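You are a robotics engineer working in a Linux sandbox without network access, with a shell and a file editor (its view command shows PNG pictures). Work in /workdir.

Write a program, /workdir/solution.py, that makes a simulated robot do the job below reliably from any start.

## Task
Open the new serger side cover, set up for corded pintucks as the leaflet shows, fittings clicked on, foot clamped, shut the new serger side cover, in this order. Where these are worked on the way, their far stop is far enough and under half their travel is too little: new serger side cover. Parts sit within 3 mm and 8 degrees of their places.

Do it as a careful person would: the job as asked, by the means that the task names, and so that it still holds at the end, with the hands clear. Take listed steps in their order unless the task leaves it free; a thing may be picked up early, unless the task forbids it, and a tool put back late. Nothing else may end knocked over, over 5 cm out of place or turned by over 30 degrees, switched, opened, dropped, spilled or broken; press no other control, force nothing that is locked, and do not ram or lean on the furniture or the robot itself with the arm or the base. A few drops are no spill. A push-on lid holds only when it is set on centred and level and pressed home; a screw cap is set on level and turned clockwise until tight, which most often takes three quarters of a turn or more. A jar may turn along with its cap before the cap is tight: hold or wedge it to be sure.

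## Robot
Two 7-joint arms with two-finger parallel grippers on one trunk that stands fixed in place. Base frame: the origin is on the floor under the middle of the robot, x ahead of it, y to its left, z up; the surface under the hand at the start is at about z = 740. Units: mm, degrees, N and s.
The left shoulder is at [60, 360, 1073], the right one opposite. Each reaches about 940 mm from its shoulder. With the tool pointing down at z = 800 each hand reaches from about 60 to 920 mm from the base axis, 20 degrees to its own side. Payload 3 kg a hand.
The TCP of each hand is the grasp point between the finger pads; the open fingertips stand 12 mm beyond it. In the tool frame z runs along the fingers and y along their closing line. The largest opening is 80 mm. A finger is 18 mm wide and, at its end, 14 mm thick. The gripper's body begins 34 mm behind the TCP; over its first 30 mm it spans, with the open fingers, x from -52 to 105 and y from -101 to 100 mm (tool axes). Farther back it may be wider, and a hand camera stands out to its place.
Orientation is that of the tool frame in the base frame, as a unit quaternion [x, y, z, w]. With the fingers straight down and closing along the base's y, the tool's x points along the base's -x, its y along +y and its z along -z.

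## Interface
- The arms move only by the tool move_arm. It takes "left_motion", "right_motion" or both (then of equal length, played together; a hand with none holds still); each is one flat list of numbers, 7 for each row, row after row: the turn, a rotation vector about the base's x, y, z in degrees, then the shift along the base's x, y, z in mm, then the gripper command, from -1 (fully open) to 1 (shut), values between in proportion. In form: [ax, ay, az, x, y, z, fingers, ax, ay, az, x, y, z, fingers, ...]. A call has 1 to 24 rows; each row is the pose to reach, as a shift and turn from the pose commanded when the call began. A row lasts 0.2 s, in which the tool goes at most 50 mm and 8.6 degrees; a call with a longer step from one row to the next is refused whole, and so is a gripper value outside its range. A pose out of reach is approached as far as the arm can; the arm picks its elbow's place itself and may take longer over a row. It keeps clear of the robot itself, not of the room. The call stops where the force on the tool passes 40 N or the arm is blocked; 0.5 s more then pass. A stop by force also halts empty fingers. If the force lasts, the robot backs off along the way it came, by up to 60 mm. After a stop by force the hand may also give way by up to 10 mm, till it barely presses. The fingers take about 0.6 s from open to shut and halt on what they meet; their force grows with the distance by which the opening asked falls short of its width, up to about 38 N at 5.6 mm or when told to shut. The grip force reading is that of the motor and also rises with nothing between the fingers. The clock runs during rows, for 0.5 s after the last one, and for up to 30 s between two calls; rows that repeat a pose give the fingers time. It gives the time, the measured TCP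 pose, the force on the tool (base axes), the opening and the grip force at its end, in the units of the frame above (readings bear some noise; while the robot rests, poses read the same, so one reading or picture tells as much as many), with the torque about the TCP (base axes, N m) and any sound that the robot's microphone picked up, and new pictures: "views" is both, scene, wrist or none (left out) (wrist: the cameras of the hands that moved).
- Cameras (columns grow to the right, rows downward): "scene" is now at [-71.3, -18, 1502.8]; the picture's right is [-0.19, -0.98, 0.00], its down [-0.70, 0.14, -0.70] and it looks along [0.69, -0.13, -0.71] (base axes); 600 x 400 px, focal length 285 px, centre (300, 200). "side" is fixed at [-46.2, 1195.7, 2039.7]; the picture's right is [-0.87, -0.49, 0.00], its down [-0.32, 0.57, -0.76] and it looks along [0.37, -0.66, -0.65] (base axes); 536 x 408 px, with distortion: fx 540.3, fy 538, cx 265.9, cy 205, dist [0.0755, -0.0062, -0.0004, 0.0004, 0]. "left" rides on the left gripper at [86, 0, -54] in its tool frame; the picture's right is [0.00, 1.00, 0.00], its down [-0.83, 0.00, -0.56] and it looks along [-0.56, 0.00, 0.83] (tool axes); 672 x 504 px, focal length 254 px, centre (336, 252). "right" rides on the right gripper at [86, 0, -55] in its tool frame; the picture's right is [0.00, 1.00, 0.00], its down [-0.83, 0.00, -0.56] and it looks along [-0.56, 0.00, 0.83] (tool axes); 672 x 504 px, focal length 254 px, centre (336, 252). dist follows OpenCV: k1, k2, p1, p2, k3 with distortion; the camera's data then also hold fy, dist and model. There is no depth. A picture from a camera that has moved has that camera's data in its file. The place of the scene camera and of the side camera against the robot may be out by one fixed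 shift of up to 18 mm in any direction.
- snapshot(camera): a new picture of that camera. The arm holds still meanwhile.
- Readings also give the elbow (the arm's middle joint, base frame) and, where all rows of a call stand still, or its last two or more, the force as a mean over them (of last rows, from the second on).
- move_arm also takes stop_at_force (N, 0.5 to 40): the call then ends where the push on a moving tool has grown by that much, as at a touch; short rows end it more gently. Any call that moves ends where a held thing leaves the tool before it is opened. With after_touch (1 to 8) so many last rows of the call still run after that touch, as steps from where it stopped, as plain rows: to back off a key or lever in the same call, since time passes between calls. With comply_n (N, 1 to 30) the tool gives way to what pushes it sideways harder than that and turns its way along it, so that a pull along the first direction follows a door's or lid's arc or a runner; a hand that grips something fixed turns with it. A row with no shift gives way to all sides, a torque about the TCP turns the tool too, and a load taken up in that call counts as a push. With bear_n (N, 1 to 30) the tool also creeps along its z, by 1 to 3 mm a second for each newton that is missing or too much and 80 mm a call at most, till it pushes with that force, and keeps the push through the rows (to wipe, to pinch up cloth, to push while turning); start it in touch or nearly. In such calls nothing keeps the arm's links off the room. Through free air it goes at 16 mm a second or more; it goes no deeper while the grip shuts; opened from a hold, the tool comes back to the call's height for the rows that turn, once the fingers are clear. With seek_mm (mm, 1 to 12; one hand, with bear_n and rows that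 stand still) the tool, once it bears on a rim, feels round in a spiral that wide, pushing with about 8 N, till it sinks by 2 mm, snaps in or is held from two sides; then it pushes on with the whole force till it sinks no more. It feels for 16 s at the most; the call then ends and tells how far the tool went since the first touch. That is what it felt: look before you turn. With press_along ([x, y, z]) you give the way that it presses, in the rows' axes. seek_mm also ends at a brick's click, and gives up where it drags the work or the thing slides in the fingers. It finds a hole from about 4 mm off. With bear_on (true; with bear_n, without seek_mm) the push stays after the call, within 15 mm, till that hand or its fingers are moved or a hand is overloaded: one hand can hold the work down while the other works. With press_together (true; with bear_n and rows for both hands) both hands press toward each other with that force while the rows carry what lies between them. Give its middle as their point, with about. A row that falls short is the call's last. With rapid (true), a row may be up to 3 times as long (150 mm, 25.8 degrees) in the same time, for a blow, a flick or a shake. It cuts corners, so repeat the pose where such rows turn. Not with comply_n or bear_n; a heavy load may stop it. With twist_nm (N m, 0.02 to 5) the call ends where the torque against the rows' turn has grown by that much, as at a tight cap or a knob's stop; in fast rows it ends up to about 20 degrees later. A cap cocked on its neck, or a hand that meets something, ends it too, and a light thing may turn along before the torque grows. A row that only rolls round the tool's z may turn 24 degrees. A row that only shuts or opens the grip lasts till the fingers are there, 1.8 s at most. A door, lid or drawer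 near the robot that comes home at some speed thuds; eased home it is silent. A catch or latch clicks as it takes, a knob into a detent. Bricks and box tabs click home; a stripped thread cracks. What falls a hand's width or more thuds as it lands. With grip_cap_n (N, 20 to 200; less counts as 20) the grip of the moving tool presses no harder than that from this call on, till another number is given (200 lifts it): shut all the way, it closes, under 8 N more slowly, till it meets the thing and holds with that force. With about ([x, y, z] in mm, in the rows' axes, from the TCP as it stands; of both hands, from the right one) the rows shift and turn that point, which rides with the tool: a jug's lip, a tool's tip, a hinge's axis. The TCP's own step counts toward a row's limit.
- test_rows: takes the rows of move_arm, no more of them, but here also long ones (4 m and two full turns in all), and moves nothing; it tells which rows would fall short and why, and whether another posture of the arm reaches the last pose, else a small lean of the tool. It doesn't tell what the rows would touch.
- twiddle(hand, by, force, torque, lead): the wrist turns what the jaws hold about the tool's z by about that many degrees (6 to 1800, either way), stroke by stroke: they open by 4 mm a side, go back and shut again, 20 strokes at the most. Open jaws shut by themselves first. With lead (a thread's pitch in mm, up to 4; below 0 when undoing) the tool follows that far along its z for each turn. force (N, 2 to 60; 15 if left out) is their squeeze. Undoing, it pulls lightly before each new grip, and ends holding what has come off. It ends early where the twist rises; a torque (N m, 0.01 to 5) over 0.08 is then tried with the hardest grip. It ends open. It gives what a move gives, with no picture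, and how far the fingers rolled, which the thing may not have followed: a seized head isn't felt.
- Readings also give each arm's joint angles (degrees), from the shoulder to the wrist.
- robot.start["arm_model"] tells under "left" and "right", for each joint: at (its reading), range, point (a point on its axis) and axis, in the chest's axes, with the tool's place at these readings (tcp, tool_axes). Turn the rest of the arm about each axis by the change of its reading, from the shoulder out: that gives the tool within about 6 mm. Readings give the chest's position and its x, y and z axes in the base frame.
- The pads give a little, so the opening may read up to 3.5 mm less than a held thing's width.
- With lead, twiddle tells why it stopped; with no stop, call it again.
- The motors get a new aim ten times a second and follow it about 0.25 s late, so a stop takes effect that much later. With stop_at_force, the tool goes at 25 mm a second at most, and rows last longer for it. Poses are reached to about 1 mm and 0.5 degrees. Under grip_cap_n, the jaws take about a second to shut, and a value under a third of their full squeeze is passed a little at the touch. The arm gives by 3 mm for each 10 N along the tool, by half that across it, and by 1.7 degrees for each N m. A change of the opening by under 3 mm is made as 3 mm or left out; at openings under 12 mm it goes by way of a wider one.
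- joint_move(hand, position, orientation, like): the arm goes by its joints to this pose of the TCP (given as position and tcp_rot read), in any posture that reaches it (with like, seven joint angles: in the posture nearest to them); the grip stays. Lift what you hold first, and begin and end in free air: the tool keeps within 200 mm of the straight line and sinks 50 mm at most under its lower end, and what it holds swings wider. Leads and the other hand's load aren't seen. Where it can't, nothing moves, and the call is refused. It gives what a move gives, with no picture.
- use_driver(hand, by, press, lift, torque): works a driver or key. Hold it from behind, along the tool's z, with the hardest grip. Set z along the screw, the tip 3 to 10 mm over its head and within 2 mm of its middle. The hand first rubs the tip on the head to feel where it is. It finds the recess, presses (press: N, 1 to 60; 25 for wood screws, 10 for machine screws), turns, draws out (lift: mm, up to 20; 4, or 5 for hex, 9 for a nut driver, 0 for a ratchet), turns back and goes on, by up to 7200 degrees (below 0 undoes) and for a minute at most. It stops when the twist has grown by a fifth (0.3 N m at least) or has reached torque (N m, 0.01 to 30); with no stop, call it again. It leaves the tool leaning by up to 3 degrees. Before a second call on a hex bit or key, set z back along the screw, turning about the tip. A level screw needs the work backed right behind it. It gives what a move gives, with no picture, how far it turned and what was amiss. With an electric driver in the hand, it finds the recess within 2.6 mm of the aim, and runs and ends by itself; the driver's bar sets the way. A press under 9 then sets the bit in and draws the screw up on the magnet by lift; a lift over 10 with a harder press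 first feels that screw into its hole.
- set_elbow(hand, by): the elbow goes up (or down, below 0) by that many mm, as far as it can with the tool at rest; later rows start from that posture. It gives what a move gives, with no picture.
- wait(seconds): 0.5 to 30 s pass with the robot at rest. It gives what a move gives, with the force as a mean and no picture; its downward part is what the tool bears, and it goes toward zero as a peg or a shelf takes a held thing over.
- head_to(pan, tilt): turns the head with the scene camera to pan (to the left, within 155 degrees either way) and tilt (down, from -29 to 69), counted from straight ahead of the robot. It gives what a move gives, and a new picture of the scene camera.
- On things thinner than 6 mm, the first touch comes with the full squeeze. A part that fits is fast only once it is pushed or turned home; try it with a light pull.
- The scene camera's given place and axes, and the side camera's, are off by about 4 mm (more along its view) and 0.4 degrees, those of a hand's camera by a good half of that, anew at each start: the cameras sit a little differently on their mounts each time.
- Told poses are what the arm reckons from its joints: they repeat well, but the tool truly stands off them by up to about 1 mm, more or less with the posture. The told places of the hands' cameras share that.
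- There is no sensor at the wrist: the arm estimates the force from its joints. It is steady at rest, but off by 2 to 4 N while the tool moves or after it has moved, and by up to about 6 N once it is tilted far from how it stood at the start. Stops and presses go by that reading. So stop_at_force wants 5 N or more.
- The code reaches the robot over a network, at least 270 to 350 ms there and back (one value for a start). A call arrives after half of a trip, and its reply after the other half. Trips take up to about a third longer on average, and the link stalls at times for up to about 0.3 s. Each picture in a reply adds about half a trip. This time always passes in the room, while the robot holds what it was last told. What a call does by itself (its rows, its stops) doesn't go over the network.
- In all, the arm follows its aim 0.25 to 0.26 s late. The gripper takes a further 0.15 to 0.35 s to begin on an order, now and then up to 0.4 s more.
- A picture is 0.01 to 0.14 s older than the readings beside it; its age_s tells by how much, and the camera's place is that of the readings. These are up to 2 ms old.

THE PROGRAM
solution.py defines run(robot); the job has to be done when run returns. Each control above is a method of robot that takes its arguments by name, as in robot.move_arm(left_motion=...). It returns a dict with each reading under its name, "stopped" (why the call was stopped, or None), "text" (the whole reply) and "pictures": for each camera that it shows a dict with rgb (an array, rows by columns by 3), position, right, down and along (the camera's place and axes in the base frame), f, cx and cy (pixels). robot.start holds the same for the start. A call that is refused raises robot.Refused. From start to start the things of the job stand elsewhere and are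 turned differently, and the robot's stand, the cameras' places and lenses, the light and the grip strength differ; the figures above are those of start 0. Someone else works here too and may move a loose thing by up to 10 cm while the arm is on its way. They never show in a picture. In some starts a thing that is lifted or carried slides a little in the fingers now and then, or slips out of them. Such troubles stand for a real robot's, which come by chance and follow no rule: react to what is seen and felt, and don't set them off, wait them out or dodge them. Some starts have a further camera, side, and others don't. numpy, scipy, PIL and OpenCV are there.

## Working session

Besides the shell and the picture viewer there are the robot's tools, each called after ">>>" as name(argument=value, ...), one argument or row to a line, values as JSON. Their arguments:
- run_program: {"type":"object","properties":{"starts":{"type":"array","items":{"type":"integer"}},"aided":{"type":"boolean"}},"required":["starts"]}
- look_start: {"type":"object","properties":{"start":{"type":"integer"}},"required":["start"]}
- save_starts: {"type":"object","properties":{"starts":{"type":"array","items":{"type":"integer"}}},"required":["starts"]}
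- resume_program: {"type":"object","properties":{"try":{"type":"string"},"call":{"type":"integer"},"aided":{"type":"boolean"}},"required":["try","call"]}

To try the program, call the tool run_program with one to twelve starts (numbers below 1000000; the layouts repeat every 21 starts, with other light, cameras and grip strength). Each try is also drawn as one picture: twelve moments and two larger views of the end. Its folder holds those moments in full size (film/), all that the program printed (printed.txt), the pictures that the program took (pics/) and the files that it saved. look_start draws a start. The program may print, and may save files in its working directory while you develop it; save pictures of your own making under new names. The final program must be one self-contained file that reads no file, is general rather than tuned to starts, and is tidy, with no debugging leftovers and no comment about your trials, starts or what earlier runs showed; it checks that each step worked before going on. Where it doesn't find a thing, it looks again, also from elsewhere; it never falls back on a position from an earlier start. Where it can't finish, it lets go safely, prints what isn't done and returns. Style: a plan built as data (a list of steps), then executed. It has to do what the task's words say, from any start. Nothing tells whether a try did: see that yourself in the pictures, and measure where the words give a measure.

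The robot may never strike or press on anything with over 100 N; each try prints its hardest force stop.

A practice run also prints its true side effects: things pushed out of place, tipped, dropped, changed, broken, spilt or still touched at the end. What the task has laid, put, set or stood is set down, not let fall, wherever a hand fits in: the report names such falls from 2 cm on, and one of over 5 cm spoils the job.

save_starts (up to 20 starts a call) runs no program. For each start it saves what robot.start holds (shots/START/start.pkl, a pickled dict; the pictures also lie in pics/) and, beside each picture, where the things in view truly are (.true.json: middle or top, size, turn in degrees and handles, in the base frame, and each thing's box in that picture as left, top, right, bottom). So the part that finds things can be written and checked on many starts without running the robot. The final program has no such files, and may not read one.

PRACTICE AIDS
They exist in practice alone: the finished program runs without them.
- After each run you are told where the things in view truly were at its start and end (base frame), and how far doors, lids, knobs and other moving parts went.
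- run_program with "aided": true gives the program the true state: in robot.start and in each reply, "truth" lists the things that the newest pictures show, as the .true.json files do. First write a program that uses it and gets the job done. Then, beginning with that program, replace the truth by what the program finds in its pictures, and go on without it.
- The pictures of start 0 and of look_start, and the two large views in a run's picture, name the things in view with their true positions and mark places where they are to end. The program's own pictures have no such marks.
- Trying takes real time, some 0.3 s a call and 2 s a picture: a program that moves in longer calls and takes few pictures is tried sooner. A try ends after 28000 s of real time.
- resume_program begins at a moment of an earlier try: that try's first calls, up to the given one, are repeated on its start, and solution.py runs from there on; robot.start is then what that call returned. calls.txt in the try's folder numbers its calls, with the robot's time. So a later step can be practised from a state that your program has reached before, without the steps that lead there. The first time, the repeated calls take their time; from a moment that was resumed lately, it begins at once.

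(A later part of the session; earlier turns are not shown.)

```bash
cd /workdir && cat src/a_math.py src/b_body.py src/c_scene.py
```

```text
"""Sets a serger up for corded pintucks with two arms.

Lengths are in mm, angles in degrees, forces in N. Places on the serger are given in its own
frame (u to its back, v to its left, z up from the floor), whose origin is on the side cover's hinge.
"""
import collections
import contextlib
import copy
import functools
import itertools
import math

import cv2
import numpy as np
from scipy import ndimage
from scipy.optimize import least_squares
from scipy.sparse.csgraph import dijkstra
from scipy.spatial import cKDTree, distance_matrix
from scipy.spatial.transform import Rotation

X, Y, Z = np.eye(3)
TABLE = 740.0
CHANCE = np.random.default_rng(1)


class Trouble(Exception):
    """A step did not do what it should."""


class Refusal(Trouble):
    """The robot hasn't begun on an order."""


# ---------------------------------------------------------------- geometry

def vec(*values):
    return np.array(values, float)


def unit(v):
    v = np.asarray(v, float)
    return v / np.linalg.norm(v, axis=-1, keepdims=True)


def turn(axis, degrees):
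    """The rotation matrix about a unit axis."""
    a = math.radians(degrees)
    k = np.array([[0, -axis[2], axis[1]], [axis[2], 0, -axis[0]], [-axis[1], axis[0], 0]])
    return np.eye(3) + math.sin(a) * k + (1 - math.cos(a)) * k @ k


def rotation_vector(matrix):
    """Axis times angle, in degrees."""
    return np.degrees(cv2.Rodrigues(np.ascontiguousarray(matrix))[0].ravel())


def from_vector(degrees):
    return cv2.Rodrigues(np.radians(np.asarray(degrees, float)))[0]


def heading(v):
    return math.degrees(math.atan2(v[1], v[0]))


def wrapped(degrees):
    return (degrees + 180.0) % 360.0 - 180.0


def corners(low, high):
    return np.array(list(itertools.product(*zip(low, high))), float)


def rings(*profile, count=28):
    """The corners of a round piece, from (radius, height) pairs."""
    around = np.arange(count) * 2 * math.pi / count
    return np.array([(r * math.cos(a), r * math.sin(a), z) for r, z in profile for a in around])


def grid(low, high, spacing):
    x, y = np.meshgrid(*[np.arange(a, b + spacing / 2, spacing) for a, b in zip(low[:2], high[:2])], indexing="ij")
    return np.stack([x, y, 0 * x], -1)


class Pose:
    """A place and an orientation; also the frame that they span."""

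    def __init__(self, p, R=np.eye(3)):
        self.p, self.R = np.array(p, float), np.array(R, float)

    def __matmul__(self, other):
        return Pose(self.at(other.p), self.R @ other.R)

    def at(self, points):
        return np.asarray(points, float) @ self.R.T + self.p

    def local(self, points):
        return (np.asarray(points, float) - self.p) @ self.R

    def inverse(self):
        return Pose(-self.p @ self.R, self.R.T)

    def shifted(self, by):
        return Pose(self.p + by, self.R)

    def backed(self, by):
        return self.shifted(-by * self.R[:, 2])

    @property
    def upright(self):
        return self.R[2, 2] > 0.95

    @property
    def yaw(self):
        return heading(self.R[:, 0])


ORIGIN = Pose((0, 0, 0))


def level(x, y, z, yaw=0.0):
    return Pose((x, y, z), turn(Z, yaw))


def pointing(azimuth, tilt):
    """Tool axes with a level closing line, the fingers tilted from straight down toward the azimuth.

    The camera is under the fingers when the tilt is positive, and over them when it is negative.
    """
    return turn(Z, azimuth) @ turn(Y, 180.0 - tilt)


def placed(R, point, tip):
    """The tool pose that brings a spot of the tool to a point."""
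    return Pose(point - R @ vec(*tip), R)


def spun(pose, degrees, centre):
    """A pose turned about the upright line through a point."""
    return Pose(centre, turn(Z, degrees)) @ pose.shifted(-centre)


def all_round(pose, centre, step):
    return [spun(pose, yaw, centre) for yaw in range(0, 360, step)]


def between(a, b, step=45.0, swing=8.0):
    """Poses along the straight way from a to b, without a."""
    w = rotation_vector(b.R @ a.R.T)
    n = max(1, math.ceil(np.linalg.norm(b.p - a.p) / step), math.ceil(np.linalg.norm(w) / swing))
    return [Pose(a.p + (b.p - a.p) * k / n, from_vector(w * k / n) @ a.R) for k in range(1, n + 1)]


def sweep(way, step=20.0, swing=6.0):
    """The same along a way from pose to pose, with its start."""
    return [way[0], *(pose for a, b in zip(way, way[1:]) for pose in between(a, b, step, swing))]


# ---------------------------------------------------------------- the robot's body

def ball_box(low, high, radius, spacing):
    """Balls (x, y, z, radius) that line a box from inside."""
    axes = [np.linspace(a + radius, b - radius, math.ceil((b - a - 2 * radius) / spacing) + 1)
            for a, b in zip(low, high)]
    grid = np.stack(np.meshgrid(*axes, indexing="ij"), -1).reshape(-1, 3)
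    outer = ((grid == grid.min(0)) | (grid == grid.max(0))).any(1)
    return np.c_[grid[outer], np.full(outer.sum(), radius)]


def ball_line(a, b, radius, count):
    centres = np.linspace(a, b, count, axis=-2)
    return np.concatenate([centres, np.broadcast_to(radius, centres.shape[:-1])[..., None]], -1)


PALM = np.vstack([
    ball_box((-20, -102, -102), (20, 101, -34), 9, 13),
    ball_line((0, 0, -70), (0, 0, -100), (24, 30, 33), 3),
    ball_box((-53, -17, -82), (-28, 17, -43), 5, 9),
    ball_line((28, 0, -95), (84, 0, -70), 7, 7),
    ball_box((74, -14, -83), (111, 14, -47), 8, 11),
    ball_line((0, 0, -148), (0, 0, -240), 46, 5),
    [(34 * math.cos(a), 34 * math.sin(a), -118, 11) for a in np.arange(16) * math.pi / 8],
    ball_line((0, 45, -128), (0, 70, -128), 24, 2),
    ball_line((0, -45, -114), (0, -92, -114), 10, 4)])
FINGER = np.vstack([
    ball_box((-9, 0, -6), (9, 14, 12), 2.5, 6.5),
    ball_line((-5, 14, -10), (-5, 21, -28), 5.5, 3),
    ball_line((5, 14, -10), (5, 21, -28), 5.5, 3)])
PAD_MIDDLE, PAD_TIP = (0, 0, 3), (9, 0, 12)
HAND_CAMERA = Pose((86, 0, -54), np.array([[0, 1, 0], [-0.827, 0, -0.5622], [-0.5622, 0, 0.827]]).T)


def hand_balls(gap):
    finger = FINGER + (0, gap / 2, 0, 0)
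    return np.vstack([PALM, finger, finger * (1, -1, 1, 1)])


def carried(balls, pose):
    return np.c_[pose.at(balls[:, :3]), balls[:, 3]]


def swept(balls, shifts):
    """Sets of balls at each of the shifts; the shifts are counted by the last axis but two."""
    return balls[..., None, :, :] + np.pad(shifts, [(0, 0)] * (np.ndim(shifts) - 1) + [(0, 1)])[..., None, :]


def shifts_along(way):
    """Shifts at short steps from none through those of the way."""
    return np.vstack([np.linspace(a, b, int(np.linalg.norm(b - a) / 15) + 2) for a, b in zip([0 * Z, *way], way)])


class Chain:
    """Kinematics of one arm. Postures are rows of seven joint angles, and come in stacks."""

    STRAIN = vec(0.3, 0.2, 1.5, 0.0, 0.2, 0.0, 0.05)
    FOLD = 171.0
    SEEDS = np.random.default_rng(0).uniform((-40, 0, -70, 80, -160, 0, -205), (100, 60, 70, 150, 160, 90, 115), (120, 7))

    def __init__(self, model, chest):
        self.zero = np.array(model["at"], float)
        self.low, self.high = np.array(model["range"], float).T
        self.high[3] = min(self.high[3], self.FOLD)
        self.points = chest.at(model["point"])
        self.axes = unit(np.array(model["axis"], float) @ chest.R.T)
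        self.crosses = np.cross(np.eye(3), self.axes[:, None])
        axes = Rotation.from_matrix(np.array(model["tool_axes"], float).T).as_matrix()
        self.tool = chest @ Pose(model["tcp"], axes)
        self.handed = -np.sign(model["point"][0][1])

    def forward(self, postures):
        """The tool's places and axes, and a point on each joint's axis with that axis."""
        angles = np.radians(postures - self.zero)[..., None, None]
        turns = np.eye(3) + np.sin(angles) * self.crosses + (1 - np.cos(angles)) * (self.crosses @ self.crosses)
        R, t = np.eye(3), np.zeros(3)
        points, axes = np.empty((2, *np.shape(postures), 3))
        for i in range(7):
            points[..., i, :], axes[..., i, :] = R @ self.points[i] + t, R @ self.axes[i]
            R = R @ turns[..., i, :, :]
            t = points[..., i, :] - R @ self.points[i]
        return R @ self.tool.p + t, R @ self.tool.R, points, axes

    def poses(self, postures):
        return [Pose(p, R) for p, R in zip(*self.forward(postures)[:2])]

    def solve(self, pose, postures, rounds=8):
        """The postures nearest to the given ones that reach a pose, and which of them do."""
        low, high = np.minimum(self.low + 3, postures), np.maximum(self.high - 3, postures)
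        for _ in range(rounds):
            p, R, points, axes = self.forward(postures)
            twist = Rotation.from_matrix(pose.R @ R.swapaxes(1, 2)).as_rotvec()
            error = np.c_[(pose.p - p) / 400, twist][..., None]
            there = np.abs(error).max((1, 2)) < 0.002
            if there.all():
                break
            slopes = np.concatenate([np.cross(axes, p[:, None] - points) / 400, axes], -1)
            for _ in range(2):
                step = np.degrees(slopes @ np.linalg.solve(slopes.swapaxes(1, 2) @ slopes + 4e-4 * np.eye(6), error))[..., 0]
                slopes[((postures <= low) & (step < 0)) | ((postures >= high) & (step > 0))] = 0
            postures = np.clip(postures + step / np.maximum(np.abs(step).max(1, keepdims=True) / 25, 1), low, high)
        return postures, there

    def follow(self, poses, postures):
        """The rows of postures in which the arm goes through the poses, from those postures that it can."""
        rows = np.reshape(postures, (-1, 1, 7))
        for pose in poses:
            if len(rows):
                postures, there = self.solve(pose, rows[:, -1])
                smooth = np.abs(postures - rows[:, -1]).max(1) < 20
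                rows = np.concatenate([rows, postures[:, None]], 1)[there & smooth]
        return rows[:, 1:]

    def reaching(self, pose):
        """Postures of all kinds that reach a pose."""
        postures, there = self.solve(pose, self.SEEDS, 22)
        return postures[there & (np.abs(postures[:, 2]) < 110)]

    def strain(self, postures):
        """How unnatural postures are; it rises steeply near the joints' limits."""
        shares = (2 * postures - self.low - self.high) / (self.high - self.low)
        return (self.STRAIN * shares ** 2 + 0.7 * shares ** 16).sum(-1)

    def fold_room(self, postures):
        """How far the wrist keeps from the shoulder, whose housing stands out toward it when the upper arm is rolled."""
        return 5.5 * (self.FOLD - postures[..., 3] - 11 * np.sin(np.radians(postures[..., 2])) ** 2)

    def spare(self, pose):
        """How much farther the arm could stretch."""
        to_shoulder = self.points[0] - pose.backed(207).p
        along = to_shoulder @ pose.R[:, 2]
        return 712 - math.hypot(along, math.sqrt(to_shoulder @ to_shoulder - along ** 2) - 88)

    def balls(self, postures):
        """Balls that hold the elbow, the forearm and the wrist. The forearm is cranked inward."""
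        _, _, points, axes = self.forward(postures)
        elbow, wrist, inward = points[..., 3, :], points[..., 5, :], axes[..., 5, :] * self.handed
        back = axes[..., 4, :] * np.sign(np.sum(axes[..., 4, :] * (elbow - wrist), -1, keepdims=True))
        lines = [(wrist, wrist + 78 * inward, 54, 3),
                 (wrist + 80 * inward + 50 * back, wrist + 50 * inward + 190 * back, 48, 4),
                 (wrist + 230 * back, wrist + 330 * back, 62, 3),
                 (elbow - 50 * axes[..., 3, :], elbow + 50 * axes[..., 3, :], 66, 2)]
        return np.concatenate([ball_line(*line) for line in lines], -2)

# ---------------------------------------------------------------- things in the way

def joined(a, b):
    """The signed distance to a corner, from the signed distances to its two faces."""
    return np.hypot(np.maximum(a, 0), np.maximum(b, 0)) + np.minimum(np.maximum(a, b), 0)


class Solid:
    """Something that fills part of the box of the given half sizes round its frame's origin."""

    def __init__(self, frame, half):
        self.frame, self.half = frame, vec(*half)
        reach = np.abs(frame.R) @ self.half
        self.low, self.high = frame.p - reach, frame.p + reach

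    def moved(self, pose):
        other = copy.copy(self)
        Solid.__init__(other, pose @ self.frame, self.half)
        return other

    def corners(self):
        return self.frame.at(corners(-self.half, self.half))


class Block(Solid):
    """A box between two corners, its edges along y rounded."""

    def __init__(self, low, high, rounding=0.0):
        super().__init__(Pose((vec(*low) + high) / 2), (vec(*high) - low) / 2)
        self.rounding = rounding

    def distance(self, points):
        d = np.abs(self.frame.local(points)) - self.half
        return joined(joined(d[..., 0] + self.rounding, d[..., 2] + self.rounding) - self.rounding, d[..., 1])

    def balls(self):
        return carried(ball_box(-self.half, self.half, min(*self.half, 4), 10), self.frame)


class Post(Solid):
    """A cylinder or cone on its foot."""

    def __init__(self, foot, height, radius, top_radius=None):
        self.radii = radius, top_radius or radius
        super().__init__(Pose(vec(*foot) + height / 2 * Z), (max(self.radii), max(self.radii), height / 2))

    def radius(self, z):
        return np.interp(z, (-self.half[2], self.half[2]), self.radii)

    def distance(self, points):
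        x, y, z = np.moveaxis(self.frame.local(points), -1, 0)
        return joined(np.hypot(x, y) - self.radius(z), np.abs(z) - self.half[2])

    def balls(self):
        size = min(*self.half, 3)
        heights = np.linspace(size - self.half[2], self.half[2] - size, math.ceil((self.half[2] - size) / 6) + 1)
        points = rings(*[(self.radius(z) - size, z) for z in heights], count=1 if self.half[0] <= size else 14)
        return np.c_[self.frame.at(points), np.full(len(points), size)]


class Relief:
    """Things of no known shape, given as heights over a grid on the table."""

    def __init__(self, cells, heights):
        self.spacing = cells[1, 0, 0] - cells[0, 0, 0]
        self.low, self.high = cells[0, 0] + TABLE * Z, cells[-1, -1] + max(heights.max(), TABLE) * Z
        levels = np.arange(TABLE, self.high[2] + 80, self.spacing)
        self.field = ndimage.distance_transform_edt(levels > heights[..., None], self.spacing) - self.spacing / 2

    def distance(self, points):
        return ndimage.map_coordinates(self.field, (points - self.low).T / self.spacing, order=1, mode="nearest")


class Balls:
    """A body made of balls."""

    def __init__(self, balls):
        self.balls = balls
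        self.low, self.high = (balls[:, :3] - balls[:, 3:]).min(0), (balls[:, :3] + balls[:, 3:]).max(0)

    def distance(self, points):
        return (np.linalg.norm(points[:, None] - self.balls[:, :3], axis=-1) - self.balls[:, 3]).min(1)


def clearance(solids, balls, enough=40.0):
    """The least distance from balls (one set, or a stack of sets) to the solids."""
    balls = np.asarray(balls)
    flat = balls.reshape(-1, 4)
    least = np.full(len(flat), enough)
    low, high = flat[:, :3] - flat[:, 3:] - enough, flat[:, :3] + flat[:, 3:] + enough
    lowest, highest = low.min(0, initial=np.inf), high.max(0, initial=-np.inf)
    for solid in solids:
        if (solid.low < highest).all() and (solid.high > lowest).all():
            near = np.flatnonzero(((low < solid.high) & (high > solid.low)).all(1))
            least[near] = np.minimum(least[near], solid.distance(flat[near, :3]) - flat[near, 3])
    return least.reshape(balls.shape[:-1]).min(-1)


def distances(solids, points, enough=40.0):
    """The distance from each of the points to the solids."""
    return clearance(solids, np.insert(points, 3, 0, axis=-1)[..., None, :], enough)
```

```bash
cd /workdir && cat src/d_hand.py src/g_parts.py
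```

```text
# ---------------------------------------------------------------- moving

OPEN, FREE = 80.0, 16.0
NO_LOAD = np.empty((0, 4))
HOMES = {"left": (400, 380, 1250), "right": (400, -450, 1250)}
HEAD = Block((-250, -130, 0), (20, 100, 1650))
Step = collections.namedtuple("Step", "pose posture room")


def wanted_room(at_end, shifts):
    """The clearance to keep on a way, at shifts from one of its ends."""
    return np.minimum(22.0, at_end - 2 + 0.12 * np.linalg.norm(shifts, axis=-1))


def toll(steps):
    """The length of a way; stretches close to things count for more."""
    return sum(np.linalg.norm(b.pose.p - a.pose.p) * max(1.0, 2.5 - b.room / 25) for a, b in zip(steps, steps[1:]))


class Hand:
    """One arm with its gripper and its camera."""

    def __init__(self, rig, side):
        start = rig.robot.start
        self.rig, self.side = rig, side
        chest = Pose(start["chest position"], np.array(start["chest axes"], float).T)
        self.chain = Chain(start["arm_model"][side], chest)
        self.middle = 55.0 * self.chain.handed
        self.opening, self.load = OPEN, NO_LOAD
        self.correction = ORIGIN
        self.read(start)
        self.aim = self.pose
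        self.home = Pose(HOMES[side], pointing(0, 0))
        self.rest = min(self.chain.reaching(self.home), key=self.chain.strain)

    def read(self, reply):
        def reading(name):
            return np.array(reply[f"{self.side}_{name}"], float)
        self.pose = Pose(reading("position"), Rotation.from_quat(reading("tcp_rot")).as_matrix())
        self.joints, self.force = reading("joint angles"), reading("contact_force")
        self.gap = float(reading("finger_gap"))

    def balls(self):
        """The hand and what it holds, in the tool's frame."""
        return np.vstack([hand_balls(max(self.gap, self.opening)), self.load])

    def bulk(self):
        """The whole arm as something for the other one to keep away from."""
        hand = np.vstack([ball_line((0, -70, -55), (0, 70, -55), 62, 3), [(0, 0, -15, 55), (80, 0, -65, 48)],
                          ball_line((0, 0, -130), (0, 0, -230), 75, 3)])
        return Balls(np.vstack([carried(np.vstack([hand, self.load]), self.pose), self.chain.balls(self.joints) + (0, 0, 0, 20)]))

    def hand_room(self, solids, poses):
        own = self.balls()
        return clearance([*solids, HEAD], [carried(own, pose) for pose in poses])

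    def links_room(self, solids, postures):
        return np.minimum(clearance([*solids, HEAD], self.chain.balls(postures)) - 4, self.chain.fold_room(postures))

    def postures_for(self, solids, way, postures=None):
        """Postures in which the arm can begin a way, the best first: (merit, clearance on the way, posture)."""
        rows = self.chain.follow(sweep(way), self.chain.reaching(way[0]) if postures is None else postures)
        if not len(rows):
            return []
        rooms = self.links_room(solids, rows).min(1)
        merits = np.minimum(rooms, 12) / 16 + np.minimum(rooms, 30) / 150 - self.chain.strain(rows).max(1)
        return [(merits[k], rooms[k], rows[k, 0]) for k in np.argsort(-merits) if rooms[k] > 1]

    def arm_room(self, solids, way):
        """The clearance of the arm along a way, in its best posture."""
        return next((room for _, room, _ in self.postures_for(solids, way)), -1.0)

    def play(self, poses, **options):
        """Goes through the poses, a row each. False if the arm was stopped on the way."""
        command = float(np.clip(1 - self.opening / 40, -1, 1))
        views = options.pop("views", None)
        for first in range(0, len(poses), 24):
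            part = poses[first:first + 24]
            rows = [float(x) for pose in part
                    for x in (*rotation_vector(pose.R @ self.aim.R.T), *(pose.p - self.aim.p), command)]
            if views and first + 24 >= len(poses):
                options["views"] = views
            self.rig.call("move_arm", **{f"{self.side}_motion": rows}, **options)
            if self.rig.halt:
                return False
            self.aim = part[-1]
        return True

    def go(self, *way, step=25.0, pause=True, **options):
        """Goes straight from pose to pose, pausing for a row at each or only at the last."""
        legs = [between(a, b, step) + [b] * (pause or b is way[-1]) for a, b in zip((self.aim, *way), way)]
        return self.play(sum(legs, []), **options)

    def must_go(self, *way, **options):
        if not self.go(*way, **options):
            raise Trouble(f"the {self.side} hand was stopped: {self.rig.halt}")

    def go_exactly(self, goal, **options):
        """Goes to a pose in free air, and then takes out what it has missed by."""
        self.must_go(goal, **options)
        self.aim = self.pose
        if np.linalg.norm(self.pose.p - goal.p) > 0.3:
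            self.must_go(goal)
            self.aim = self.pose

    def touch(self, goal, step=4.0, force=6.0):
        """Goes toward the goal till it meets something. Returns how far short of the goal that is."""
        short = np.inf
        for more in (0, 3, 6, 6):
            stopped = not self.go(goal, step=step, stop_at_force=force + more)
            before, short = short, np.linalg.norm(goal.p - self.pose.p)
            if not stopped or short < 5 or before - short < 1:
                break
        return short

    def press(self, limit=36.0):
        """Pushes down a little at a time, till something snaps home. False if nothing does."""
        start, heard = self.aim, len(self.rig.sounds)
        for _ in range(10):
            if not self.go(self.aim.shifted(-2.5 * Z), step=1.3) or self.force[2] > limit or self.rig.heard(heard):
                break
        self.go(Pose(self.pose.p, start.R))
        return self.rig.heard(heard)

    def grip(self, opening):
        self.opening = opening
        self.play([self.aim] * 2)

    def look(self):
        self.play([self.aim], views="wrist")
        return View(self, self.rig.reply["pictures"][self.side])

    def steps_along(self, solids, poses, posture, least):
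        """Steps through a row of poses, as far as the arm gets with at least these clearances."""
        steps = []
        for pose, room, need in zip(poses, self.hand_room(solids, poses), np.broadcast_to(least, len(poses))):
            rows = self.chain.follow([pose], posture)
            if room < need or not len(rows) or len(steps) > 2 and self.links_room(solids, rows[0, 0]) < 1:
                break
            posture = rows[0, 0]
            steps.append(Step(pose, posture, room))
        return steps

    def exits(self, solids, pose, posture):
        """Rows of steps from a pose up into free air, straight or first aside; the roomiest first."""
        own = carried(self.balls(), pose)
        here = clearance(solids, own)

        def merit(aside):
            shifts = shifts_along([aside, aside + 180 * Z])
            lack = (wanted_room(here, shifts) - clearance(solids, swept(own, shifts))).max()
            return -max(lack, 0) - 0.02 * np.linalg.norm(aside)
        for aside in sorted([0 * Z, *rings((30, 10), (70, 20), (130, 30), count=8)], key=merit, reverse=True)[:8]:
            turning = pose.shifted(aside)
            poses = sweep([pose, turning, turning.shifted(max(1330 - turning.p[2], 0) * Z)])
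            least = np.minimum(wanted_room(here, np.array([other.p for other in poses]) - pose.p), 5)
            steps = self.steps_along(solids, poses, posture, least)
            if any(step.room > FREE for step in steps):
                yield steps

    def swing(self, solids, start, end):
        """The steps by which the joints go evenly from one posture to another, if that is well clear of everything."""
        postures = np.linspace(start, end, int(np.abs(end - start).max() / 2) + 2)
        links, poses = self.links_room(solids, postures), self.chain.poses(postures)
        if links.min() < min(FREE, links[0] - 1, links[-1] - 1) or self.hand_room(solids, poses[-1:0:-5]).min() < FREE:
            return []
        rooms = self.hand_room(solids, poses)
        return [Step(*step) for step in zip(poses, postures, rooms)] if rooms[1:].min() > FREE else []

    def stopovers(self, solids, postures, count=300):
        """Postures in free air, strewn at random round the ways between the given ones and the posture of rest."""
        a, b = np.vstack([postures, [self.rest] * (len(postures) // 3)])[CHANCE.integers(len(postures) * 4 // 3, size=(2, count))]
        strewn = a + (b - a) * CHANCE.random((count, 1)) + CHANCE.normal(0, 25, (count, 7)) * CHANCE.random((count, 1))
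        strewn = np.clip(strewn, self.chain.low + 8, self.chain.high - 8)
        poses = self.chain.poses(strewn)
        rooms = np.minimum(self.links_room(solids, strewn), self.hand_room(solids, poses))
        return strewn[(rooms > 1.5 * FREE) & [pose.p[0] > 300 and pose.p[2] < 1400 and pose.R[2, 2] < 0.2 for pose in poses]]

    def across(self, solids, outs, backs):
        """The shortest route that leaves by one of the exits and comes in by another, or None.

        A swing from posture to posture is tested once it is part of the shortest route that is left;
        where one fails, the others from and to its ends become less promising.
        """
        leaving, coming = ([steps[:k + 1] for steps in exits for k in np.flatnonzero([s.room > FREE for s in steps])[::3]]
                           for exits in (outs, backs))
        gates = [way[-1].posture for way in leaving + coming]
        postures = np.vstack([gates, self.rest, self.stopovers(solids, gates)])
        places, turned = self.chain.forward(postures)[0], postures * (2, 2, 2, 2, 0.6, 1, 0.6)
        efforts, source, swings = 60 + distance_matrix(turned, turned), len(postures), {}
        costs = np.pad(efforts + 1.4 * distance_matrix(places, places), (0, 2))
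        costs[source, :len(leaving)] = [1 + toll(way) for way in leaving]
        costs[len(leaving):len(gates), source + 1] = [1 + toll(way) for way in coming]
        while len(swings) < 600:
            _, before = dijkstra(costs, indices=source, return_predecessors=True)
            path = [before[source + 1]]
            while path[0] >= 0 and before[path[0]] != source:
                path.insert(0, before[path[0]])
            if path[0] < 0:
                break
            pairs = list(zip(path, path[1:]))
            if all(pair in swings for pair in pairs):
                middle = [step for pair in pairs for step in swings[pair][1:]]
                return leaving[path[0]] + middle[:-1] + coming[path[-1] - len(leaving)][::-1]
            for a, b in sorted(set(pairs) - set(swings)):
                swings[a, b] = self.swing(solids, postures[a], postures[b])
                costs[a, b] = efforts[a, b] + toll(swings[a, b]) if swings[a, b] else 0
                for row in () if swings[a, b] else (costs[a], costs[:, b]):
                    row[row > 0] += 30
        return None

    def plan(self, solids, goal, then=()):
        """The steps of a route to the goal, in a posture in which the poses after it can be reached; or None."""
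        ends = self.hand_room(solids, [self.aim, goal])
        choices = self.postures_for(solids, [goal, *then]) if ends[1] > 2 else []
        if not choices:
            return None
        poses = sweep([self.aim, goal])
        places = np.array([pose.p for pose in poses])
        wanted = np.minimum(wanted_room(ends[0], places - self.aim.p), wanted_room(ends[1], places - goal.p))
        straight = self.steps_along(solids, poses, self.joints, wanted - 1)
        onward = len(straight) == len(poses) and self.postures_for(solids, [goal, *then], straight[-1].posture)
        if onward and onward[0][0] > choices[0][0] - 0.15:
            return straight
        tried, outs = [], list(itertools.islice(self.exits(solids, self.aim, self.joints), 3))
        for _, _, posture in sorted(choices, key=lambda choice: np.linalg.norm(choice[2] - self.joints) / 1200 - choice[0]):
            if outs and len(tried) < 3 and all(np.abs(posture - other).max() > 30 for other in tried):
                tried.append(posture)
                backs = list(itertools.islice(self.exits(solids, goal, posture), 3))
                if route := backs and self.across(solids, outs, backs):
                    return route
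        return straight if onward else None

    def hop(self, step):
        """Goes to a step by its joints. False if the robot knows no such way."""
        try:
            self.rig.call("joint_move", hand=self.side, position=step.pose.p.tolist(), like=step.posture.tolist(),
                          orientation=Rotation.from_matrix(step.pose.R).as_quat().tolist())
        except Refusal:
            return False
        if self.rig.halt:
            raise Trouble(f"the {self.side} hand was stopped: {self.rig.halt}")
        self.aim = step.pose
        return True

    def take_route(self, solids, route):
        """Goes by its joints where it is in free air, so that the elbow is under control; elsewhere by slow rows."""
        for free, stretch in itertools.groupby(route[1:], key=lambda step: step.room > FREE):
            steps = list(stretch)
            if not free:
                self.must_go(*(step.pose for step in steps), step=12, pause=False)
            while free and steps:
                near = np.cumprod([np.abs(step.posture - self.joints).max() < 60 for step in steps]).sum()
                clear = (k for k in range(near - 1, -1, -2) if self.swing(solids, self.joints, steps[k].posture))
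                k = next((k for k in itertools.islice(clear, 0, 9, 3) if self.hop(steps[k])), None)
                if k is None:
                    k = min(3, len(steps) - 1)
                    self.must_go(*(step.pose for step in steps[:k + 1]), step=12, pause=False)
                steps = steps[k + 1:]
        self.aim = self.pose


class Rig:
    """The robot: it keeps both hands' readings, and what was last heard, up to date."""

    def __init__(self, robot):
        self.robot, self.reply, self.sounds, self.halt = robot, robot.start, [], None
        self.left, self.right = Hand(self, "left"), Hand(self, "right")

    def call(self, control, **arguments):
        try:
            self.reply = getattr(self.robot, control)(**arguments)
        except self.robot.Refused as refusal:
            raise Refusal(f"{control} was refused: {refusal}") from None
        lines = self.reply["text"].splitlines()
        self.sounds += [line for line in lines if line.startswith("heard")]
        self.halt = self.reply["stopped"] or next((line for line in lines if "out of reach" in line), None)
        for hand in (self.left, self.right):
            if f"{hand.side}_position" in self.reply:
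                hand.read(self.reply)
            if self.halt:
                hand.aim = hand.pose
        if self.halt and "left the tool" in self.halt:
            self.left.load = self.right.load = NO_LOAD
            raise Trouble("what was gripped has slipped out of the fingers")
        return self.reply

    def heard(self, since):
        """Whether something has clicked or snapped since that many sounds were heard."""
        return any("click" in sound or "snap" in sound for sound in self.sounds[since:])


# ---------------------------------------------------------------- the serger and its parts

BED, DECK, PIN_TOP, MAST_TOP = 855.0, 949.0, 1010.0, 1144.0
PINS = [(153.0, -186.7), (153.0, -258.8), (147.7, -335.0), (54.7, -339.8)]
MAST, BAR_DEPTH = (98.0, -278.8), 35.0
HINGE, COVER_TRAVEL = vec(0, 0, 758), 55.0
LEVER_PIVOT, LEVER_TRAVEL = vec(0.3, 36, 912), 50.0
SERGER_BODY = {
    "bed": Block((-130, -184, TABLE), (126, -58, BED)),
    "pillar": Block((-38, -308, TABLE), (173, -183, DECK)),
    "door handle": Block((-46, -300, 866), (-36, -284, 902)),
    "head": Block((-34, -308, 920), (75, 31, 1016), 38),
    "thread guides": Block((70, -308, 940), (83, -120, 998)),
    "face": Block((-34, -58, 903), (74, 31, 975), 6),
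    "take-up": Block((-42, -56, 908), (-30, -24, 1005), 3),
    "needle housing": Block((-39, -80, 922), (-15, -59, 950)),
    "needle": Block((-38, -80, 880), (25, -60, 925)),
    "slider": Block((-42, -126, 950), (-30, -102, 968)),
    "selector": Block((-44, -262, 955), (-30, -240, 975)),
    "dial": Block((-30, -329, 940), (14, -305, 984), 21),
    "feed lever": Block((-33, -331, 802), (1, -305, 815)),
    "handwheel": Block((50, -332, 786), (118, -305, 854), 33),
    "deck": Block((21, -364, 893), (191, -149, DECK)),
    "lever": Block((-30, 28, 886), (8, 44, 921)),
    "mast": Post((*MAST, DECK), MAST_TOP - DECK, 6.5),
    **{f"pin {k}": Post((*pin, DECK), PIN_TOP - DECK, 6.5, 3) for k, pin in enumerate(PINS)}}
COVER_BODY = {
    "cover wall": Block((-125, -8, -6), (126, 2, 96)),
    "cover top": Block((-129, -58, 88), (126, 2, 96)),
    "cover front": Block((-122, -58, 0), (-80, 0, 96)),
    "cover back": Block((116, -58, 0), (126, 0, 96)),
    "cover handle": Block((-51, 0, 79), (-9, 9, 87))}
BED_EDGES = [[(*a, BED), (*b, BED)] for a, b in [
    ((-129.9, -62), (-129.9, -170)), ((-115, -183.8), (-40, -183.8)), ((-35.1, -92), (-35.1, -178)),
    ((-80, -87), (-40, -87)), ((-82.7, -60), (-82.7, -85))]]
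COVER_EDGES = [[(-129.9, -15, 97), (-129.9, -52, 97)], [(-115, 1.3, 97), (-45, 1.3, 97)]]
DECK_EDGES = [[(*a, DECK), (*b, DECK)] for a, b in [
    ((190.8, -165), (190.8, -345)), ((40, -364.3), (175, -364.3)), ((100, -148.7), (175, -148.7))]]
LABEL = ("red", corners((-31.2, -92, 948.5), (-31.2, -61, 972)))
MAST_SHAPE = Shape([("any", rings((5, DECK), (5, 1108))), ("any", rings((6.5, 1108), (6.5, MAST_TOP)))])
UPRIGHTS = [("any", rings((6.3, DECK), (3, PIN_TOP)) + (*pin, 0)) for pin in PINS] + [
    (colour, points + (*MAST, 0)) for colour, points in MAST_SHAPE.pieces]
PLATE = Shape([("black", corners((-52, -84.1, BED), (-29, -81, BED)))], [[(*a, BED), (*b, BED)] for a, b in [
    ((-82.5, -60), (-82.5, -80)), ((-80, -87.1), (-38, -87.1)), ((-34.5, -92), (-34.5, -130)),
    ((-0.9, -90), (-0.9, -104)), ((-130, -62), (-130, -130))]])
SERGER = Shape([LABEL, *UPRIGHTS], BED_EDGES + DECK_EDGES + list(np.add(COVER_EDGES, HINGE)))


class Grasp(Pose):
    """The tool's pose in a part's frame, with the middle of its pads at a point; the fingers close to a gap.

    A grasp with a skew about the part's z becomes a straight one, as the closing fingers turn the part.
    """

    def __init__(self, R, point, gap, cost=0.0, skew=0):
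        super().__init__(placed(R, vec(*point), PAD_MIDDLE).p, R)
        self.gap, self.cost, self.skew, self.opening = gap, cost, skew, max(gap + 12, 26) + 0.6 * abs(skew)
        self.straight = Grasp(turn(Z, -skew) @ R, point, gap) if skew else self

    def dip(self, pose, floor):
        """How far the open fingers reach under a floor, with the part at a pose."""
        reach = self.opening / 2 + 14
        return max(0.0, floor - (pose @ self).at(corners((-9, -reach, -6), (9, reach, 12)))[:, 2].min())

    def altered(self, shift, cost):
        return Grasp(self.R, self.at(PAD_MIDDLE) + shift, self.gap, self.cost + cost, self.skew)


def grasps_round(point, closing, gap, cost=0.0):
    """Grasps from all sides round a closing line."""
    across = {"x": turn(Z, 90), "y": np.eye(3), "z": turn(X, 90)}[closing]
    return [Grasp(across @ turn(Y, pitch) @ turn(Z, roll), point, gap, cost)
            for pitch in range(0, 360, 10) for roll in (0, 180)]


def grasps_across(*sections):
    """Grasps on a round part that lies, at (height, width) pairs; also with the hand leaning to either side."""
    return [Grasp(turn(Z, lean) @ grasp.R, (0, 0, height), gap, k + abs(lean) / 20)
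            for k, (height, gap) in enumerate(sections) for lean in (0, -22, 22, -44, 44)
            for grasp in grasps_round((0, 0, height), "y", gap)]


def grasps_from_above(gap, *lows, at=(0, 0), azimuths=(0,), usual=0, step=10):
    """Grasps whose pads reach down to one of the heights; the first height and the usual tilt cost least."""
    return [Grasp(pointing(azimuth, tilt), (*at, low + 9 * np.abs(turn(Y, tilt)[2]).sum()), gap,
                  0.04 * abs(tilt - usual) + 3 * k)
            for k, low in enumerate(lows) for azimuth in azimuths for tilt in range(60, -61, -step)]


def askew(grasps):
    return [Grasp(turn(Z, skew) @ grasp.R, grasp.at(PAD_MIDDLE), grasp.gap, grasp.cost + 3 + abs(skew) / 10, skew)
            for grasp in grasps for skew in (-40, -20, 20, 40)]


def bar_grasps():
    """Grasps on the faces of the crossbar, from where the camera has the stem's tip in view, or nearly."""
    for grasp in (grasp for x in (-62, 62, 115) for grasp in grasps_round((x, 0, 174.3), "z", 8)):
        distance = (grasp @ HAND_CAMERA).local(174.3 * Z)[2]
        grasp.cost = 0.0 if distance > 143 else 3.0
        if distance > 110:
            yield grasp


class Kind:
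    """A sort of part: how it looks, the room that it takes, and how it is gripped when it stands and when it lies.

    Its origin is in the middle of its underside. `falls` are the turns in which it can come to lie;
    let go at a lean of up to `steady`, it rocks back onto its underside.
    """

    def __init__(self, pieces, body, grasps=(), falls=(), fall_grasps=(), steady=0, is_round=True, heights=()):
        self.shape, self.body, self.grasps, self.fall_grasps = Shape(pieces), body, grasps, fall_grasps
        self.falls, self.steady, self.is_round, self.heights = falls, steady, is_round, (*heights, TABLE)
        self.balls = np.vstack([solid.balls() for solid in body])
        self.size = np.linalg.norm(np.ptp(self.shape.corners, axis=0))

    def lowest(self, pose):
        return (pose.at(self.balls[:, :3])[:, 2] - self.balls[:, 3]).min()

    def resting(self, R, point):
        """Its pose when it is turned so, with its middle over a point and its lowest spot level with it."""
        pose = Pose(-R @ self.shape.middle * (1, 1, 0), R)
        return pose.shifted(point - self.lowest(pose) * Z)

    def any_yaw(self, R):
        """Whether it is the same at any yaw, when it is turned so."""
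        return self.is_round and abs(R[2, 2]) > 0.98

    def attitudes(self, R, height):
        step = 360 if self.any_yaw(R) else 5 if self is BAR else 30
        return [self.resting(turn(Z, yaw) @ R, height * Z) for yaw in range(0, 360, step)]

    def leeway(self, pose):
        return (10, 10, 0, 0, 0, 0 if self.is_round else 15) if pose.upright else (10, 10, 2, 3, 3, 15)


def cone_kind(colour):
    return Kind([(colour, rings((27.7, 8), (18, 100), (16.5, 104))), (None, rings((12, 103), (12, 113))),
                 ("any", rings((5.8, 113.5)))],
                [Post((0, 0, 0), 103, 27.5, 17), Post((0, 0, 103), 9, 12)], grasps_from_above(39, 73, 82),
                [turn(Y, 96)], grasps_across((88, 39), (55, 46), (24, 52)), 8)


HOLDER = Kind([("grey", rings((24.7, 0), (24.7, 4))), ("grey", rings((16, 4), (12.7, 44))), ("black", rings((7.2, 44.4)))],
              [Post((0, 0, 0), 4, 25), Post((0, 0, 4), 40, 16, 12.5)], grasps_from_above(27, 20, 30),
              [turn(Y, 107), turn(Y, 180)], grasps_across((30, 27), (2, 49)), 36)
REEL = Kind([("purple", rings((19, 3), (19, 33))), ("any", rings((21, 33), (21, 36))), ("black", rings((7, 36)))],
            [Post((0, 0, 0), 36, 21)], grasps_from_above(41, 20, 26),
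            [turn(Y, 90)], grasps_across((28, 41), (8, 41)) + grasps_round((0, 0, 18), "z", 36, 2), 30)
CAP = Kind([("red", rings((17, 0), (17, 3))), ("red", rings((10, 3), (10, 12)))],
           [Post((0, 0, 0), 3, 17), Post((0, 0, 3), 9, 10)], grasps_from_above(19, 4.2),
           [turn(Y, 180)], grasps_round((0, 0, 1.5), "y", 33), 60)
FOOT_GRASPS = grasps_from_above(18, -2, at=(0, -4.7), azimuths=(90, -90), usual=30, step=5)
FOOT = Kind([("any", np.vstack([corners((-9.3, -8, 0), (9.3, 16, 2.4)), corners((-9.3, -20.8, 5), (9.3, -20.8, 6.6))])),
             ("orange", corners((-8.5, 14.2, 4.9), (8.5, 20.1, 4.9)))],
            [Block((-9.3, -21, 0), (9.3, 21, 8))],
            FOOT_GRASPS + askew(FOOT_GRASPS[::2]),
            [turn(Y, 180), turn(Y, 90), turn(Y, -90)], grasps_round((0, 6, 2), "x", 18) + grasps_round((0, 0, 4), "y", 41),
            55, False, (760.0,))
GUIDE = Kind([("orange", np.vstack([corners((-5, -5.7, 2), (15, 5.7, 2)), corners((-1, -5.7, 5.4), (8.5, 5.7, 5.4))])),
              ("orange", corners((-15, -6, 0), (15, 6, 2))),
              ("orange", rings((4.9, -4.3), (4.9, 4.3))[:, (0, 2, 1)] + (4, 0, 10.3))],
             [Block((-15, -6, 0), (15, 6, 3)), Block((-1, -5, 3), (9, 5, 15))],
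             grasps_from_above(9, 2.8, at=(3.5, 0), azimuths=(0, 180), usual=30) +
             askew(grasps_from_above(11, 0, azimuths=(0, 180), usual=30)),
             [turn(Y, -143), turn(Y, 122), turn(X, 90), turn(X, -90)],
             grasps_round((3.5, 0, 6), "y", 9.5) + grasps_round((0, 0, 1), "x", 29), 40, False, (756.0,))
BAR = Kind([("any", corners((-88, -7, 170.5), (170, 7, 178))), ("any", rings((3, 0), (3, 170.5)))],
           [Post((0, 0, 0), 169, 3), Block((-89, -7, 170), (171, 21, 178))], list(bar_grasps()),
           [turn(X, 88.7), turn(X, -84)], list(bar_grasps()), is_round=False)
STEM = Shape([("any", rings((3, 0), (3, 90)))])
BAR_IN_STAND = Shape([*BAR.shape.pieces, (None, rings((12, -10), (12, 55)))])
STAND = Kind([("wood", corners((-50, -40, 10), (50, 40, 10))), ("any", rings((12, 10), (12, 65)))],
             [Block((-50, -40, 0), (50, 40, 10)), Post((0, 0, 10), 55, 12)], is_round=False)


class Part:
    """A part, where it was last seen, and whether it is still to be fitted."""

    def __init__(self, name, kind):
        self.name, self.kind, self.pose, self.seen, self.loose = name, kind, None, None, True

    def unplace(self):
        self.seen, self.pose = self.middle(), None

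    def located(self):
        if self.pose is None:
            raise Trouble(f"the {self.name} isn't to be seen")
        return self

    def middle(self):
        return self.pose.at(self.kind.shape.middle) if self.pose else self.seen

    def is_at(self, pose, tolerance):
        return self.located().pose.upright and np.linalg.norm(self.pose.p - pose.p) < tolerance

    def solids(self):
        return [solid.moved(self.pose) for solid in self.kind.body]
```

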